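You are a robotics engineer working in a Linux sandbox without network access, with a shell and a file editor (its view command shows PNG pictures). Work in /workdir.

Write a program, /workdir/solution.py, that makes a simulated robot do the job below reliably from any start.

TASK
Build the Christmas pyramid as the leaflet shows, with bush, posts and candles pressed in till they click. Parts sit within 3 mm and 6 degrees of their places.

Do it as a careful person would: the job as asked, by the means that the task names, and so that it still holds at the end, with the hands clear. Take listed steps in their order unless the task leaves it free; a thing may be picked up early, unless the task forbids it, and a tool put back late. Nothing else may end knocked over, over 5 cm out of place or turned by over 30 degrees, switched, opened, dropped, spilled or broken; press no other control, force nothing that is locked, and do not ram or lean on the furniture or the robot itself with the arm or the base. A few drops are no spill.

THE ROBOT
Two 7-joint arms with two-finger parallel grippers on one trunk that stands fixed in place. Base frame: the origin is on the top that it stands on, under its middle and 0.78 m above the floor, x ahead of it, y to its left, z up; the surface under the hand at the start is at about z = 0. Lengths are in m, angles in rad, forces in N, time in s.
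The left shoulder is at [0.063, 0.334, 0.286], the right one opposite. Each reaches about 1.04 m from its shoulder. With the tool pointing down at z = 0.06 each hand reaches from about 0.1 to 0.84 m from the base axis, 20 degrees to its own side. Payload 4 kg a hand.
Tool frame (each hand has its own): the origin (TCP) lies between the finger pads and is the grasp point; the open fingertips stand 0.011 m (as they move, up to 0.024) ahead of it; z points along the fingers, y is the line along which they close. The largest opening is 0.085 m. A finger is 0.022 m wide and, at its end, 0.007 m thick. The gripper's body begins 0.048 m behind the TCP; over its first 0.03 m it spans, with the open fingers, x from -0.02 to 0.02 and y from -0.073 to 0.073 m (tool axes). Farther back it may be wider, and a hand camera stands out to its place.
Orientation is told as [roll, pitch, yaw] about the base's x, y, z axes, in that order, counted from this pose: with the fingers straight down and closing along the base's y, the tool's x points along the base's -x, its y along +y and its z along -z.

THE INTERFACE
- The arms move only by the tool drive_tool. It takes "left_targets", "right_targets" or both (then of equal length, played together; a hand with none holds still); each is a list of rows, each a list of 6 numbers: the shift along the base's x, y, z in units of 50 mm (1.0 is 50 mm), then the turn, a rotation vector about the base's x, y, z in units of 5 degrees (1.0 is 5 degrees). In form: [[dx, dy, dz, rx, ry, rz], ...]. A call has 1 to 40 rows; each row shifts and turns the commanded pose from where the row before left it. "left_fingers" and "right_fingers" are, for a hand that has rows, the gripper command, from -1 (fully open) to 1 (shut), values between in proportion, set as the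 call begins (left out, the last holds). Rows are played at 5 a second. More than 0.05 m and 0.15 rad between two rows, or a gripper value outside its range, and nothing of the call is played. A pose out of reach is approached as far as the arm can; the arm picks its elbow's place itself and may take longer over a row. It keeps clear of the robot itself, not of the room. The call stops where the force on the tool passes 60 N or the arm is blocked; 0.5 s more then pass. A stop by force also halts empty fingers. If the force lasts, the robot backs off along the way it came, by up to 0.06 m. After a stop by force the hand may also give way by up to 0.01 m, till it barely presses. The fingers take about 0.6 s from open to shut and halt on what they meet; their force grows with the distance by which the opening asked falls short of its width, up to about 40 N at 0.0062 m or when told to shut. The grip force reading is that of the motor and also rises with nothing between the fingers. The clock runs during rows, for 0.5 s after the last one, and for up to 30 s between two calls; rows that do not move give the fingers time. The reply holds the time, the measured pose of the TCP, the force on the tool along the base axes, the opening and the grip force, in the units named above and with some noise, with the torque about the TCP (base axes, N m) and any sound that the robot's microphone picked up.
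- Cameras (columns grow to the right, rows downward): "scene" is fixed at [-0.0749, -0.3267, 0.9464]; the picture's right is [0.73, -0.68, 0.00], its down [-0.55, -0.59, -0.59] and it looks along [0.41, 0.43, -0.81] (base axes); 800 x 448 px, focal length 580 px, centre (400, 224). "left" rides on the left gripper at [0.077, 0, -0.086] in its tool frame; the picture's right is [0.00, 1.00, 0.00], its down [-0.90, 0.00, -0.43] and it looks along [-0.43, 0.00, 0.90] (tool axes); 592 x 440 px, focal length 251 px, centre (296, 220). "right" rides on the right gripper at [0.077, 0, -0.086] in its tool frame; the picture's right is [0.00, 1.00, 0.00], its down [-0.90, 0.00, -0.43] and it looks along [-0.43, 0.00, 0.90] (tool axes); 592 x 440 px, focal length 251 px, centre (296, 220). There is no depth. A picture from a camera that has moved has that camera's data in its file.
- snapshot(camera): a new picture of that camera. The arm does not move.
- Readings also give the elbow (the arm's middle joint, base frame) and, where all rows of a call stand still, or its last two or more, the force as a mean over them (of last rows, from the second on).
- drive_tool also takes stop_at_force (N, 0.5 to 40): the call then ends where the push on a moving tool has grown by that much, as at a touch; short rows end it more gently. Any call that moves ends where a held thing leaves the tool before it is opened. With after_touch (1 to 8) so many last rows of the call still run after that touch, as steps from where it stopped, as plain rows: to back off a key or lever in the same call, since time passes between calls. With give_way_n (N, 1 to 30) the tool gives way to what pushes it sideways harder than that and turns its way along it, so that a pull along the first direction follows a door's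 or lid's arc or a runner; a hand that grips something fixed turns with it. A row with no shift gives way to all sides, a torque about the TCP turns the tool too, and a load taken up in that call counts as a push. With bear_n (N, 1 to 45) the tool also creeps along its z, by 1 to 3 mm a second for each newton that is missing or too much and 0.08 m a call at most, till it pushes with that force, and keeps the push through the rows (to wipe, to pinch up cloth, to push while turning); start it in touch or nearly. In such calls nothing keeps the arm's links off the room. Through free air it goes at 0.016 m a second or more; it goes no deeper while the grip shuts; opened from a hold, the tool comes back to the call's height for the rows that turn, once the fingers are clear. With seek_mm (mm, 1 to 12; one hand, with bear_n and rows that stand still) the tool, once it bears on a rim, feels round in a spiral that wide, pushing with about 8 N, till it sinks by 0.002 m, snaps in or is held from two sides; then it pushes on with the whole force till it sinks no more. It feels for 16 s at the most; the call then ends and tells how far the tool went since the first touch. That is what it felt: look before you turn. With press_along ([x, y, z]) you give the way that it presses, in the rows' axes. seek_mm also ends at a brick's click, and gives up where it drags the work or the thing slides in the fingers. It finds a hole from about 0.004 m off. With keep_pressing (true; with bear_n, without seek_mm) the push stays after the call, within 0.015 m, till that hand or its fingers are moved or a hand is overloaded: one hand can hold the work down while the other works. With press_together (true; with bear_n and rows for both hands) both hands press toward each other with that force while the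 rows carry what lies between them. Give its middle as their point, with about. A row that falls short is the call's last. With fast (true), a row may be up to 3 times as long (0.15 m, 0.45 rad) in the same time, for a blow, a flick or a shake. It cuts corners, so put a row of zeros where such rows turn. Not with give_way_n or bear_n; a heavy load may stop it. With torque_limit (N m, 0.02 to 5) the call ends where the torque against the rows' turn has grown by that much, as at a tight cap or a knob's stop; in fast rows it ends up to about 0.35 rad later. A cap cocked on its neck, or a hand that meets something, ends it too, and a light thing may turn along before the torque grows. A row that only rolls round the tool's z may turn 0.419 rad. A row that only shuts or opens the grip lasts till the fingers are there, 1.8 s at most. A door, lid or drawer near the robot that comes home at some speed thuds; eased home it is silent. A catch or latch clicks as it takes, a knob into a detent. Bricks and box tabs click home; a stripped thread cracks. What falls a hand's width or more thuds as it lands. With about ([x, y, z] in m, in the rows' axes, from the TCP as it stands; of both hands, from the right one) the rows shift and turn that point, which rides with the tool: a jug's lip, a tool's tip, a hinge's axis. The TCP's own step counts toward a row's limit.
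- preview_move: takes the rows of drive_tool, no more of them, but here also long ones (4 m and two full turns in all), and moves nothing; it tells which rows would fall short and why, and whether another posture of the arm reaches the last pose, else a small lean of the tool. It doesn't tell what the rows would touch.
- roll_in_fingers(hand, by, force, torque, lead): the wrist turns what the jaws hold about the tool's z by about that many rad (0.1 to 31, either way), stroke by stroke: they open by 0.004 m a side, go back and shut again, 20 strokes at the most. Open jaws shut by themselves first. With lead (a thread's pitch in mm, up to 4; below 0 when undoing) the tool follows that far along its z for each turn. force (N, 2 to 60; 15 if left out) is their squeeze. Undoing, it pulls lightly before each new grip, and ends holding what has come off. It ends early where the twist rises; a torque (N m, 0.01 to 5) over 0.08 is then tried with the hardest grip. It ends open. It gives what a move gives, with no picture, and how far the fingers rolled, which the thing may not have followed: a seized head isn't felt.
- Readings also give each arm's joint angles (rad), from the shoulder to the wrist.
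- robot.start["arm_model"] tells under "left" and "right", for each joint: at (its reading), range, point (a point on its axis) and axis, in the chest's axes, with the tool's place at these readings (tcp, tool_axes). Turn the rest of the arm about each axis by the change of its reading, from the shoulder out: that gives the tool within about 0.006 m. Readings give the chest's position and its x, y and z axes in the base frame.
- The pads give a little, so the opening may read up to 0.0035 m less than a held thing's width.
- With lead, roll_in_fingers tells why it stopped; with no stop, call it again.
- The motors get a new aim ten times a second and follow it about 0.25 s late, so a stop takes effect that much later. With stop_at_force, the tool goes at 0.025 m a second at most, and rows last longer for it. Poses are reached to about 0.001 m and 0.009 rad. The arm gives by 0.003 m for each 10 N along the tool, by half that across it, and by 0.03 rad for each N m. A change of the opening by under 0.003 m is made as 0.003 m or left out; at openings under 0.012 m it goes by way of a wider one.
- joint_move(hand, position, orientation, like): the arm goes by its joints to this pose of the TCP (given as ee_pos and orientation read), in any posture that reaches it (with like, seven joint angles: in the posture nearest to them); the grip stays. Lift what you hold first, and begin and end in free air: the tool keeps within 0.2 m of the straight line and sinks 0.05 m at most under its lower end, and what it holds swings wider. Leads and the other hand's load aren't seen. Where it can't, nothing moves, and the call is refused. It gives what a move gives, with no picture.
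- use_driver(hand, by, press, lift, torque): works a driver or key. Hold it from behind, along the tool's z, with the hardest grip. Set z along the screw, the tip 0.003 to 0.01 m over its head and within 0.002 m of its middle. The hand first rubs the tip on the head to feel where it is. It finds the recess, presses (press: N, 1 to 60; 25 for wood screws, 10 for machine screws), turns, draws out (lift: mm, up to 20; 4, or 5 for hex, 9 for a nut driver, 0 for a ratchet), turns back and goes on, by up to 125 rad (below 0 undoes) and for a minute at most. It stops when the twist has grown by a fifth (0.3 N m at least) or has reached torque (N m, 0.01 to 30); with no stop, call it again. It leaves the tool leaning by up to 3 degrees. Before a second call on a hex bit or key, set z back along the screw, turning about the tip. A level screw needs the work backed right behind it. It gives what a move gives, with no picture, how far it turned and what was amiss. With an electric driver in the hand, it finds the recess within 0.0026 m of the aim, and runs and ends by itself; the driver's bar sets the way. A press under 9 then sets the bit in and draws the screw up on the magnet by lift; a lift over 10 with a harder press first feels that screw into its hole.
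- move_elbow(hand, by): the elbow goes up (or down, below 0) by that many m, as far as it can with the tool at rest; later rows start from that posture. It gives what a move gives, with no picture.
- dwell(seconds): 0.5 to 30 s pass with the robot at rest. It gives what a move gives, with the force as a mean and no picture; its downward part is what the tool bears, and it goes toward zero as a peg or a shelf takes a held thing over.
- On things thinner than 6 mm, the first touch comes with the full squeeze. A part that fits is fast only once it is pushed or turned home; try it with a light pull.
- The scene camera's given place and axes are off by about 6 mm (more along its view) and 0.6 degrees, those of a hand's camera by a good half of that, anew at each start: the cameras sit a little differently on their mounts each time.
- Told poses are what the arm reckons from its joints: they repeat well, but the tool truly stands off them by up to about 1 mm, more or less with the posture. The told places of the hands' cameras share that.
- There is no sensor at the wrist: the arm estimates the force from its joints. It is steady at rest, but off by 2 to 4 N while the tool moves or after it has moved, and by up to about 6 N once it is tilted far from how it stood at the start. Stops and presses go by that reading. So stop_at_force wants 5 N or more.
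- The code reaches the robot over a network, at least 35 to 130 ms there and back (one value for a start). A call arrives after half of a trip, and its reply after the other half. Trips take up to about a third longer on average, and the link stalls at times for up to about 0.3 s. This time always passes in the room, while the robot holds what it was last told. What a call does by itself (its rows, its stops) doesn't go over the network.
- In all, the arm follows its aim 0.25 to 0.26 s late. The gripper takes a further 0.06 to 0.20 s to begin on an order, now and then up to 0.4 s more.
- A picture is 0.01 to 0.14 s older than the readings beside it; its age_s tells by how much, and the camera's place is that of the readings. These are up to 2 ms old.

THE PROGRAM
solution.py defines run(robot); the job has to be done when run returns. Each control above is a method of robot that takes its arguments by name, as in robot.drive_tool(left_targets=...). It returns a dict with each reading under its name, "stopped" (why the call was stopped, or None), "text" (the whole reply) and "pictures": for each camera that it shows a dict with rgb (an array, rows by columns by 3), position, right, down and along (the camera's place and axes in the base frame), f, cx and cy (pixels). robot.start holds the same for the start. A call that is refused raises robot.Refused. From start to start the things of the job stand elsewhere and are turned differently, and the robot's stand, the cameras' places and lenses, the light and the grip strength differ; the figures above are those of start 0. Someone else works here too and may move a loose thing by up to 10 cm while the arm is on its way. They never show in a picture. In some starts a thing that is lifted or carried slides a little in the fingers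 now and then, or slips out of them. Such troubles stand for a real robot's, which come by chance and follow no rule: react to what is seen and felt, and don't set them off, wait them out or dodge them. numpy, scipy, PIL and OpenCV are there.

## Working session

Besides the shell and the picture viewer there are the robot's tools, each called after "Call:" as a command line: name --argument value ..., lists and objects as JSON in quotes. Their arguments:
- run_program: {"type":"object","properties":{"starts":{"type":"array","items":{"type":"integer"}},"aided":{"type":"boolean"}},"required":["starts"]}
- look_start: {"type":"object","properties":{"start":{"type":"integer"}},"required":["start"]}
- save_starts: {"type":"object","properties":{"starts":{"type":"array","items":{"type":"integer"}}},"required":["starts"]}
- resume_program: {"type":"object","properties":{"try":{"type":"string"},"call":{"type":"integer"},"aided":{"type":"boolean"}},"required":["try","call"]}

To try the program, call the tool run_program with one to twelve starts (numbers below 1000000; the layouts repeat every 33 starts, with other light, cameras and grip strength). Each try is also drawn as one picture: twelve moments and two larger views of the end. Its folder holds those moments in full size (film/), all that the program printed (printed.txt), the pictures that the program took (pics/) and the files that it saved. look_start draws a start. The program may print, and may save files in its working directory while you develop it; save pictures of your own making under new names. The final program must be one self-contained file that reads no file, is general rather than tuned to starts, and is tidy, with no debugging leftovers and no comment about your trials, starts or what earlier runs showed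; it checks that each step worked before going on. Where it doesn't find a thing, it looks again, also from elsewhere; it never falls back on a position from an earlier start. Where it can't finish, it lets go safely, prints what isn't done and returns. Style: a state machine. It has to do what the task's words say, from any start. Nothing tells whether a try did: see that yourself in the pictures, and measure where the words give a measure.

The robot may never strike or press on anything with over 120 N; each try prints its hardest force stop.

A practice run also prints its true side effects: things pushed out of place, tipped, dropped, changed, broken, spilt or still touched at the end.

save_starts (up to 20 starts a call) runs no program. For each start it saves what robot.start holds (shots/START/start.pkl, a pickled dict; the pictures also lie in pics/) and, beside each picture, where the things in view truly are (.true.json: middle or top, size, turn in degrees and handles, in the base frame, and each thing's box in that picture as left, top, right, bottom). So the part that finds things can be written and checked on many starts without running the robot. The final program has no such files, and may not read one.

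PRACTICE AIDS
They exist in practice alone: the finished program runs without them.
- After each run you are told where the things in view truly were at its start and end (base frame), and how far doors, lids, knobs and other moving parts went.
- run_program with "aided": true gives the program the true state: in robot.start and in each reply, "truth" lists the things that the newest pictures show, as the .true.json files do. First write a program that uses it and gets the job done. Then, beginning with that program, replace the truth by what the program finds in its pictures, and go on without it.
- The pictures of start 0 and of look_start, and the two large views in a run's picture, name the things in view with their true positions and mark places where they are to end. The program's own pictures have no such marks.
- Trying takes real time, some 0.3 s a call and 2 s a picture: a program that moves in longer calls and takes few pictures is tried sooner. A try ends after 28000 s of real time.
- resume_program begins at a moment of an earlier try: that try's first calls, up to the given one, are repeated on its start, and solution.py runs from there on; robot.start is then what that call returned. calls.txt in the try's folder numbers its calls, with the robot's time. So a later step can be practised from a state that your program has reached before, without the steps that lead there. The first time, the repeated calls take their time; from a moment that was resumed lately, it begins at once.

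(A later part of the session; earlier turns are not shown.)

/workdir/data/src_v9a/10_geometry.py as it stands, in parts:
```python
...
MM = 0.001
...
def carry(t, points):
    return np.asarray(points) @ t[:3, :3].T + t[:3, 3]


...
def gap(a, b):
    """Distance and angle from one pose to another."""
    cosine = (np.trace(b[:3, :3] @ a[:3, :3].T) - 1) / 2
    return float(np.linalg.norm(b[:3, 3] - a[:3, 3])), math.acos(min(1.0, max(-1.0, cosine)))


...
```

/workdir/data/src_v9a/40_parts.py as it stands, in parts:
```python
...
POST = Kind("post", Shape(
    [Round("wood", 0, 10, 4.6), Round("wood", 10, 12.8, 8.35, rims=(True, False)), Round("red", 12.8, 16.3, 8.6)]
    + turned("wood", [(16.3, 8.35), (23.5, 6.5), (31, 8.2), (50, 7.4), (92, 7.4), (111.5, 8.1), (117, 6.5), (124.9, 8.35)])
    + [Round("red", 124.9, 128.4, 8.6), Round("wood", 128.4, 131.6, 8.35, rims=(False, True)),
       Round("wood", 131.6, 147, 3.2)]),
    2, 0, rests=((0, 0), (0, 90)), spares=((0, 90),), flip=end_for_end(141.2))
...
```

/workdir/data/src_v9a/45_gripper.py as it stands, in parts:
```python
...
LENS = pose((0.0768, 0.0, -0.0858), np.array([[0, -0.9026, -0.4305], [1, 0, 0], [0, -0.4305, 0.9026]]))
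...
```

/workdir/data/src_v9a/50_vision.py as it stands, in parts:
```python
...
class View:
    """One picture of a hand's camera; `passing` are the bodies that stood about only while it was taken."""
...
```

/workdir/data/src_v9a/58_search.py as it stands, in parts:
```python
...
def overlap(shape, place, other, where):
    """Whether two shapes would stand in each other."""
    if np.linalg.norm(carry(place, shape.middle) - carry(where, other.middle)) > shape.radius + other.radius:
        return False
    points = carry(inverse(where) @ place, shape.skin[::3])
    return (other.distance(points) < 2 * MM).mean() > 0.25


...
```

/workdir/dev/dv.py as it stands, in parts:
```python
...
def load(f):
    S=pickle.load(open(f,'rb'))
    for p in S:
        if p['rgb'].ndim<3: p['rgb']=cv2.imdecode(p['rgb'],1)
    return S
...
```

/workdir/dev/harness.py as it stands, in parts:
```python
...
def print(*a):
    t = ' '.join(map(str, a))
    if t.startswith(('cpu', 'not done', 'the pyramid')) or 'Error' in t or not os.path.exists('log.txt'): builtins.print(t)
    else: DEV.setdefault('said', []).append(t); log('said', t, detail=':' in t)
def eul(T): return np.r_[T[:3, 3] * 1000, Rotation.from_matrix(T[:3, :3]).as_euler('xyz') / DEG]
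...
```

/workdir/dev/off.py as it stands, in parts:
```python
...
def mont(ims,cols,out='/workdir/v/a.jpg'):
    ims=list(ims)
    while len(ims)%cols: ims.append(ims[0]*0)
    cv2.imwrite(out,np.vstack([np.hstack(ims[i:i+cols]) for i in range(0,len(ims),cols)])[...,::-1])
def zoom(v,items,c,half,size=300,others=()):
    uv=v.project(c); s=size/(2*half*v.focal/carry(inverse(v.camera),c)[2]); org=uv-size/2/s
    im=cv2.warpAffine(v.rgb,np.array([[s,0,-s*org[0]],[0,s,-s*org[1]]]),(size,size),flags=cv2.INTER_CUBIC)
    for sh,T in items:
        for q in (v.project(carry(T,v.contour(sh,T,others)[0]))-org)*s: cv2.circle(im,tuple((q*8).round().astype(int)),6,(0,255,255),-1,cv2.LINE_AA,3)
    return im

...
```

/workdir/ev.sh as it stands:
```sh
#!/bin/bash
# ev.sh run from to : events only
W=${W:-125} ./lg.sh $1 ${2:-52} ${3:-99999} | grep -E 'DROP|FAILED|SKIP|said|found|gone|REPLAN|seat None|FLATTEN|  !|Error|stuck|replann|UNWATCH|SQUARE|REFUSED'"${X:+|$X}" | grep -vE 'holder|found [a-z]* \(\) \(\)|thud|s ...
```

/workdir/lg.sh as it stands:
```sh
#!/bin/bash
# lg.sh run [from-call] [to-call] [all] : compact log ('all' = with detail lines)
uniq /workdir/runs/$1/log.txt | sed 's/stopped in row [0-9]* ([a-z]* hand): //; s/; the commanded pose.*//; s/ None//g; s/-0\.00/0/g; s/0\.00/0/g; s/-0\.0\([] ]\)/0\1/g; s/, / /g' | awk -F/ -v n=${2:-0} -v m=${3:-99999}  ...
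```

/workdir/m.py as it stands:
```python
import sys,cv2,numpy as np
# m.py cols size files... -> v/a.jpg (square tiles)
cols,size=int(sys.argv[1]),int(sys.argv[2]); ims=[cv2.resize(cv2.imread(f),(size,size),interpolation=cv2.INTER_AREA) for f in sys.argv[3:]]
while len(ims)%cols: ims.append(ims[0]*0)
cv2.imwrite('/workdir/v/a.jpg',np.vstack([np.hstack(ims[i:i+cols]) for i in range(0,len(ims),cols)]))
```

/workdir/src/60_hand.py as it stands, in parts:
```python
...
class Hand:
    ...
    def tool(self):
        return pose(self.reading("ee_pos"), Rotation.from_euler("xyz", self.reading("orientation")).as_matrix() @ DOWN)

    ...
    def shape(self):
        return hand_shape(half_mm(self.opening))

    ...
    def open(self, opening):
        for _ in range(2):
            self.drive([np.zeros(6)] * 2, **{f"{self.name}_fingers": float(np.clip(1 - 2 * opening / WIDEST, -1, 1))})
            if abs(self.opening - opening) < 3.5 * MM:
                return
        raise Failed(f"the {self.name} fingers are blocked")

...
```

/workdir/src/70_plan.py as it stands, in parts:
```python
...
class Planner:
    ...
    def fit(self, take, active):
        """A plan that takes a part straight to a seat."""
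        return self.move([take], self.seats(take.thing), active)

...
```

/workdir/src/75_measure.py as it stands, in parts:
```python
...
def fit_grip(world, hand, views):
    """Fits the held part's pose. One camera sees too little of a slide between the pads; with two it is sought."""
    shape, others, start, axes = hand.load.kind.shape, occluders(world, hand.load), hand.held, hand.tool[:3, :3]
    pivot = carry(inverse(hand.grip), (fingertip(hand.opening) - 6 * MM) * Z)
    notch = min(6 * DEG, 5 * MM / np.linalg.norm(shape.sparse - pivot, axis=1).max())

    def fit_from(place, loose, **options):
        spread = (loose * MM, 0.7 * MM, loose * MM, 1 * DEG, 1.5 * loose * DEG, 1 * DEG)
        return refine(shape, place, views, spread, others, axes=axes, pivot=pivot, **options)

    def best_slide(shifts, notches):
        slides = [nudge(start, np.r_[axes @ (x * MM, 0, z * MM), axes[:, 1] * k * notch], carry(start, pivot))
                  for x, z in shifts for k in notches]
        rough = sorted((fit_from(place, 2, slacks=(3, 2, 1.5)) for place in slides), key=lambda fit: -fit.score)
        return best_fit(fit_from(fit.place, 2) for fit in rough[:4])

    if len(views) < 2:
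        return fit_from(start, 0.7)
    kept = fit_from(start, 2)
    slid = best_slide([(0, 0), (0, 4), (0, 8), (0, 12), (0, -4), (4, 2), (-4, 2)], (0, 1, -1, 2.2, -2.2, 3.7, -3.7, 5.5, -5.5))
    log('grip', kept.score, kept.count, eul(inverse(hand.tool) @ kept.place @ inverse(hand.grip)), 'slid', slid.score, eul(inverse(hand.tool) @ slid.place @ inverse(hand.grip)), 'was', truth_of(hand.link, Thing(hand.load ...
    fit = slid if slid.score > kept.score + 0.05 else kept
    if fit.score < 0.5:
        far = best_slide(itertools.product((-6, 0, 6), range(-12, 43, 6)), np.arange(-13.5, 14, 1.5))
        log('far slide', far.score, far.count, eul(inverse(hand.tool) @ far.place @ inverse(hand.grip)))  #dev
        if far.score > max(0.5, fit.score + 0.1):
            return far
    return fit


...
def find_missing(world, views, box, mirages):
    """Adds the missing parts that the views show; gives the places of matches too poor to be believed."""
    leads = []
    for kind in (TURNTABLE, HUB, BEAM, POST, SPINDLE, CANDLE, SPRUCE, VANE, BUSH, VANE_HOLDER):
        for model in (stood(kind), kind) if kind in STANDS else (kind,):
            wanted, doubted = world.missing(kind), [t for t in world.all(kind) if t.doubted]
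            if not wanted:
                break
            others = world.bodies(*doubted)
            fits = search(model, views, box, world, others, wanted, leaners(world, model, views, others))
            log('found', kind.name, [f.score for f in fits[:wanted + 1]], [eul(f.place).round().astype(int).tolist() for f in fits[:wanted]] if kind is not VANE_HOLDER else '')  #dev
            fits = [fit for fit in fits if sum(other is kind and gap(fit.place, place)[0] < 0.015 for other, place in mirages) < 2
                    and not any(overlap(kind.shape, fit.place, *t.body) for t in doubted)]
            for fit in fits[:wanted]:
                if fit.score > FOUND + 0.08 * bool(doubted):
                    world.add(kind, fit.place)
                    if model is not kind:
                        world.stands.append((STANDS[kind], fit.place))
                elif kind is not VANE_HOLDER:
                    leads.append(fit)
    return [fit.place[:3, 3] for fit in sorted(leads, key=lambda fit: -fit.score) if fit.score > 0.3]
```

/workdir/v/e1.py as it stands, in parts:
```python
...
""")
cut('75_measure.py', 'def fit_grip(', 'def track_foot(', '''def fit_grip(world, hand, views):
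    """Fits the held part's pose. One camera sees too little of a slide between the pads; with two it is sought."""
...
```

```bash
cd /workdir && ls runs/031_start81/o | awk -F_ '$1>=430 && $1<=607' | tr '\n' ' '; head -3 runs/031_start81/calls.txt; tail -1 runs/031_start81/calls.txt; ls runs/031_start81/pics | sort -n | head -8 | tr '\n' ' '; ./lg.sh 031_start81 431 445 all | grep -v flip | head -20; ./lg.sh 031_start81 531 596 all | grep -vE 'sink|cost' | cut -c1-150 | head -50
```

```text
0430_001_seat.jpg 0430_002_seat.jpg 0430_003_seat.jpg 0430_004_seat.jpg 0430_005_seat.jpg 0434_006_close.jpg 0445_007_seat.jpg 0445_008_seat.jpg 0445_009_seat.jpg 0445_010_seat.jpg 0445_011_seat.jpg 0445_012_seat.jpg 0445_013_seat.jpg 0467_014_seat.jpg 0467_015_seat.jpg 0467_016_seat.jpg 0467_017_seat.jpg 0467_018_seat.jpg 0467_019_seat.jpg 0467_020_seat.jpg 0470_021_close.jpg 0472_022_close.jpg 0496_023_close.jpg 0498_024_close.jpg 0512_025_grip.jpg 0512_026_grip.jpg 0523_027_grip.jpg 0523_028_grip.jpg 0531_029_seat.jpg 0536_030_close.jpg 0538_031_close.jpg 0561_032_close.jpg 0563_033_close.jpg 0573_034_grip.jpg 0580_035_blocked.jpg 0591_036_seat.jpg 0595_037_seat.jpg 0595_038_seat.jpg 0595_039_seat.jpg 0601_040_seat.jpg 0601_041_seat.jpg 0601_042_seat.jpg 0601_043_seat.jpg 0601_044_seat.jpg 0601_045_seat.jpg 0601_046_seat.jpg 0601_047_seat.jpg 0607_048_seat.jpg 0607_049_seat.jpg 0607_050_seat.jpg 0607_051_seat.jpg 0607_052_seat.jpg 0607_053_seat.jpg 0607_054_seat.jpg 0607_055_seat.jpg 1 9.6 s joint_move
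2 14.6 s joint_move
3 14.7 s snapshot
741 1469.8 s snapshot
480_left.json 480_left.png 485_left.json 485_left.png 488_left.json 488_left.png 491_left.json 491_left.png 434/791 close 0.06 120.22 moved [0.20 2.42 1.39 -0.50 -0.10 -0.08] 
434/791 ~said approach: the post is not where it was
434/791 FAILED APPROACH the post is not where it was
434/791 ~-- RECOVER cpu 40 real 285
445/815 ~-- FIND cpu 41 real 303
445/815 ~foot 0.77 1759.69 [359.4 -79.7 9.0 0.0 0.1 0.0]
445/815 ~seat? spindle 0 True 0.68 463.34 [0.23 -0.35 -0.22 -0.22 -0.22 0] 
445/815 turntable 0.67 1326.60 [359.3 -79.5 57.2 -0.1 -0.1 -96.8] 
445/815 ~seat? turntable 0 True 0.79 978.19 [-0.19 -0.34 0.43 -0.45 0.01 -0.19] 
445/815 seat? spruce 1 False 0.44 393.73 [0.5 0 -5.8 0.5 -1.5 0] 
445/815 ~seat? spruce 2 True 0.64 356.64 [-0.14 0.17 0.20 0.05 -0.10 0] 
445/815 ~seat? spruce 0 True 0.59 396.91 [-0.34 -0.02 0.57 0.17 -0.06 0] 
445/815 found post (0.17 0.17) ((536 -137 1 0 0 0))
445/815 found post (0.79 0.21) ((387 -209 37 90 88 166))
531/1002 ~register 0.72 332.79 [-1.03 -0.14 0.04 0 0 0.03]
531/1002 ~turntable 0.80 532.85 [359.9 -80.0 56.5 -0.2 -0.1 -96.7] 
531/1002 ~seat? spruce 1 True 0.76 234.55 [0.24 -0.07 0.76 -0.01 0.09 0] 
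531/1002 FITTED spruce 1  askew -36.42
531/1002 SQUARE 36.42
531/1002 ~-- CHOOSE cpu 69 real 519
536/1038 ~flip? post 1 -38.60 -5.99
536/1038 ~close 0.81 220.77 moved [-3.6 -0.6 0.2 -0.5 2.0 0.5] 
538/1040 ~flip? post 2 -61.58 -15.30
538/1040 ~close 0.72 457.50 moved [-0.3 0.0 -0.3 0.1 -0.2 -17.6] 
541/1045 ~grasped 16.50 of 15.50 [-0.12 -0.20 -0.25 0.17 -0.28 -0.14] [0.90 0.90 1.20]
541/1045 ASIDE [10.0 0.0 8.0]
554/1070 ~-- CHOOSE cpu 92 real 608
561/1090 ~flip? post 1 -26.62 -13.55
561/1090 ~close 0.71 251.55 moved [1.6 -0.7 -3.7 0.1 -0.7 -2.5] 
563/1092 ~flip? post 2 -61.85 -17.74
563/1092 ~close 0.77 465.86 moved [-0.1 0.5 -3.8 0.5 0.0 -15.9] 
566/1097 ~grasped 16.80 of 16.00 [0.28 -0.02 0.45 0.10 -0.10 -0.19] [-0.70 1.50 1.80]
567/1098 ~-- ALIGN cpu 94 real 637
571/1111 ~foot 0.81 142.97 [359.5 -79.5 8.0 0.1 0.0 0.0]
573/1113 ~foot 0.70 353.48 [359.6 -79.5 8.1 0.1 0.0 0.0]
573/1113 UNWATCHED 0.38
573/1113 ~-- INSERT cpu 95 real 659
574/1115 ~  miss [0.15 -0.58 0]
575/1116 ~  miss [0.05 -0.44 0]
576/1117 ~  miss [-0.14 0.11 0]
579/1120   in 14.45 hop [0 0] left 11.25 off [-0.4 -1.2 9.7]
580/1120   truth 
585/1125   in 14.45 hop [1.10 0] left 1.25 off [1.27 -0.18 -0.22]
588/1128   pressed False [0.84 -0.65 -0.84]
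591/1132 seat? post 1 False 0.49 155.87 [-3.5 -2.3 0.1 -0.6 2.8 0] 
595/1135 seat? post 1 False 0.46 386.51 [3.4 0.1 2.4 0.4 -0.5 0.0] 
595/1135 ~said check: the post is not seen in its seat
595/1135 FAILED CHECK the post is not seen in its seat
595/1135 ~-- RECOVER cpu 95 real 701
```

```bash
cd /workdir && o=runs/031_start81/o; python3 m.py 4 360 $o/0434_006* $o/0536_030* $o/0561_032* $o/0573_034* $o/0591_036* $o/0595_039* $o/0601_045* $o/0601_046*
```

```text
(no output)
```

View /workdir/v/a.jpg

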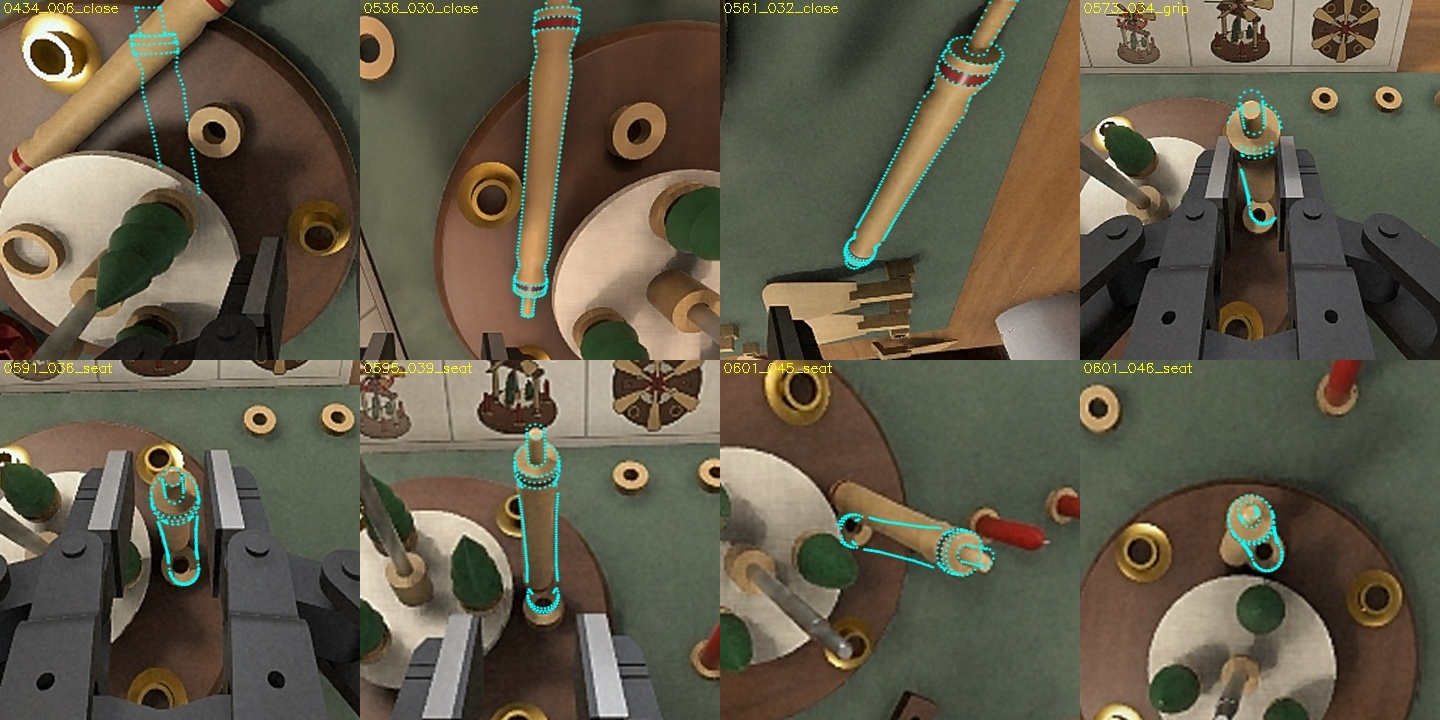

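```bash
cd /workdir && ./lg.sh 031_start81 688 800 | grep -v holder | cut -c1-160 | head -30; sed -n '429,435p' runs/031_start81/calls.txt | tr '\n' ';'; echo; sed -n '429,435p' runs/029_start81/calls.txt | tr '\n' ';'; ls runs/031_start81/film; ./lg.sh 031_start81 566 574 all | cut -c1-150
```

```text
699/1405   top press False -0.74
699/1405 FAILED PRESS the post is not down in its seat
699/1405 PLAN post left seat 1 cost 0.08 0.08 grasp (0 0 109 0 0 0) take (360 -147 139 0 0 -105) 32 put (360 -147 139 0 0 -105) 32
702/1410 close 0.21 105.72 moved [3.9 -1.5 -4.8 0.3 -2.1 -1.2] 
702/1410 FAILED APPROACH the post is not where it was
708/1422 found post (0.58 0.21) ((376 -145 29 1 -5 4))
708/1422 PLAN post left seat 1 cost 0.07 0.06 grasp (0 0 109 0 0 0) take (366 -147 138 -5 2 124) 32 put (360 -148 138 0 0 120) 32
741/1469 FITTED post 1  askew 0
429 753.6 s drive_tool;430 753.7 s snapshot;431 785.5 s drive_tool;432 789.4 s joint_move;433 791.2 s drive_tool;434 791.3 s snapshot;435 792.8 s drive_tool;
429 751.9 s drive_tool;430 752.0 s snapshot;431 783.8 s drive_tool;432 787.7 s joint_move;433 789.5 s drive_tool;434 789.6 s snapshot;435 791.4 s drive_tool;00_563s.png
01_627s.png
02_662s.png
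03_734s.png
04_830s.png
05_875s.png
06_973s.png
07_1030s.png
08_1149s.png
09_1275s.png
10_1344s.png
11_1470s.png
566/1097 ~grasped 16.80 of 16.00 [0.28 -0.02 0.45 0.10 -0.10 -0.19] [-0.70 1.50 1.80]
567/1098 ~-- ALIGN cpu 94 real 637
571/1111 ~foot 0.81 142.97 [359.5 -79.5 8.0 0.1 0.0 0.0]
573/1113 ~foot 0.70 353.48 [359.6 -79.5 8.1 0.1 0.0 0.0]
573/1113 UNWATCHED 0.38
573/1113 ~-- INSERT cpu 95 real 659
574/1115 ~  miss [0.15 -0.58 0]
```

```bash
cd /workdir && for r in runs/02[2359]_*; do n=$(basename $r); ./lg.sh $n 52 | awk -v n=$n '/ PLAN/{p=$3" "$4; match($0,/put \([^)]*\)/); g=substr($0,RSTART,RLENGTH)} /UNWATCHED/{print n,$1,$3,p,g}'; done | head -30; for r in runs/029_*; do n=$(basename $r); echo $n $(./ev.sh $n | grep -E 'FAILED' | cut -d' ' -f3- | sort | uniq -c | tr -s ' ' | tr '\n' ';'); done | cut -c1-250
```

```text
022_start34 206/349 0.69 spruce right put (380 -41 104 0 -25 -105)
022_start39 236/386 0.66 spruce right put (382 -42 103 0 -25 -105)
022_start41 197/338 0.65 spruce left put (379 82 103 -1 -26 105)
022_start52 209/325 0.68 spruce right put (381 -41 104 0 -25 -106)
022_start57 195/303 0.63 spruce right put (380 -41 104 0 -25 -105)
022_start65 290/485 0.78 spruce right put (375 -33 100 -2 61 101)
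023_start71 137/318 0.77 bush left put (361 112 66 0 -25 90)
023_start73 191/325 0.64 spruce right put (380 -41 103 0 -25 -106)
023_start77 220/357 0.65 spruce right put (380 9 104 0 -25 -105)
025_start37 211/363 0.74 spruce right put (379 -41 104 0 -25 -105)
025_start45 222/360 0.66 spruce right put (380 -41 103 0 -25 -105)
025_start48 189/319 0.66 spruce right put (380 -41 103 0 -25 -105)
025_start50 207/326 0.58 spruce right put (380 -41 103 0 -25 -105)
025_start51 235/364 0.61 spruce right put (380 -40 105 0 -25 -105)
025_start51 435/698 0.76 beam right put (360 -70 189 0 -25 -90)
025_start53 265/469 0.73 spruce left put (379 82 104 0 -24 106)
025_start55 219/346 0.69 spruce right put (380 58 105 0 -25 -105)
025_start58 244/404 0.71 spruce right put (380 -41 104 0 -25 -105)
025_start61 193/316 0.65 spruce right put (380 -42 104 0 -25 -105)
029_start112 259/454 0.70 spruce left put (380 80 104 0 -25 105)
029_start112 358/589 0.86 beam left put (360 109 189 0 -25 90)
029_start64 196/315 0.65 spruce right put (379 -43 105 0 -24 -105)
029_start67 204/348 0.59 spruce right put (381 -41 104 0 -25 -105)
029_start72 229/382 0.68 spruce right put (285 -40 104 0 -25 -105)
029_start72 307/529 0.84 spruce right put (221 -65 102 2 54 123)
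029_start74 259/443 0.72 spruce left put (381 83 104 0 -24 105)
029_start81 229/401 0.66 spruce right put (380 -42 104 0 -25 -105)
029_start85 205/338 0.62 spruce right put (382 -42 104 1 -26 -106)
029_start86 403/674 0.70 beam left put (361 111 189 0 -25 90)
029_start103 1 APPROACH the vane is not where it was;
029_start112
029_start128
029_start63
029_start64
029_start67
029_start72
029_start74
029_start81 4 ALIGN the beam's seat is not seen; 3 ALIGN the post is not seen in the fingers; 1 APPROACH the post is not where it was;
029_start85 1 ALIGN the vane's seat is not seen;
029_start86 1 APPROACH the candle is not where it was; 1 APPROACH the post is not where it was;
029_start89 1 APPROACH the vane is not where it was;
```

```bash
cd /workdir && cat > v/e2.py <<'E'
from dev.sub import *
sub('75_measure.py', '''    if len(views) < 2:
        return fit_from(start, 0.7)
    kept = fit_from(start, 2)
''', '''    watched = len(views) > 1
    kept = fit_from(start, 2 if watched else 0.7)
    if not watched and kept.score > 0.5:
        return kept
''')
sub('75_measure.py', "fit = slid if slid.score > kept.score + 0.05 else kept", "fit = slid if slid.score > kept.score + (0.05 if watched else 0.12) else kept")
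sub('75_measure.py', "    if fit.score < 0.5:\n", "    if watched and fit.score < 0.5:\n")
sub('75_measure.py', '''and not any(overlap(kind.shape, fit.place, *t.body) for t in doubted)]''', '''and not any(overlap(kind.shape, fit.place, *t.body) for t in doubted
                                if fit.score < 0.55 or gap(fit.place, t.place)[0] < 6 * MM)]''')
E
python3 v/e2.py; ./build.sh dev; cat > v/t41.py <<'E'
from dev.off import *
run='031_start81'
job,st=ck(run,573); h=job.hand
import glob
names=sorted((os.path.basename(n)[:-5] for n in glob.glob(f'/workdir/runs/{run}/pics/*.json')),key=lambda n:int(n.split('_')[0]))
snaps=[int(l.split()[0]) for l in open(f'/workdir/runs/{run}/calls.txt') if 'snapshot' in l]
snaps=snaps[-len(names):]; nm=dict(zip(snaps,names)); print(nm[573], [ (k,v) for k,v in nm.items() if 560<k<580])
v=View(pic(run,nm[573]),h.mount,h.opening,[h.load.body,(h.other.shape,h.other.tool)])
print(gap(v.camera,h.tool@LENS))
f=fit_grip(job.world,h,[v]); print(f.score, eul(h.held), eul(f.place))
mont([zoom(v,[(POST.shape,f.place)],carry(f.place,POST.shape.middle),.06,500)],1)
E
python3 v/t41.py
```

```text
2766 solution.py
634_left [(561, '622_left'), (563, '624_left'), (571, '632_left'), (573, '634_left')]
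(0.003291178550219922, 0.007278607970101939)
grip 0.44 106.89 [-0.40 0.05 -0.83 -0.32 -0.38 -0.38] slid 0.74 [0.3 -0.4 -0.7 0.6 7.0 0.6] was  now 
0.7356068557051512 [ 357.21 -151.53   56.87    1.7    -0.68  179.65] [ 370.73 -149.63   60.31    0.89    6.32  179.69]
```

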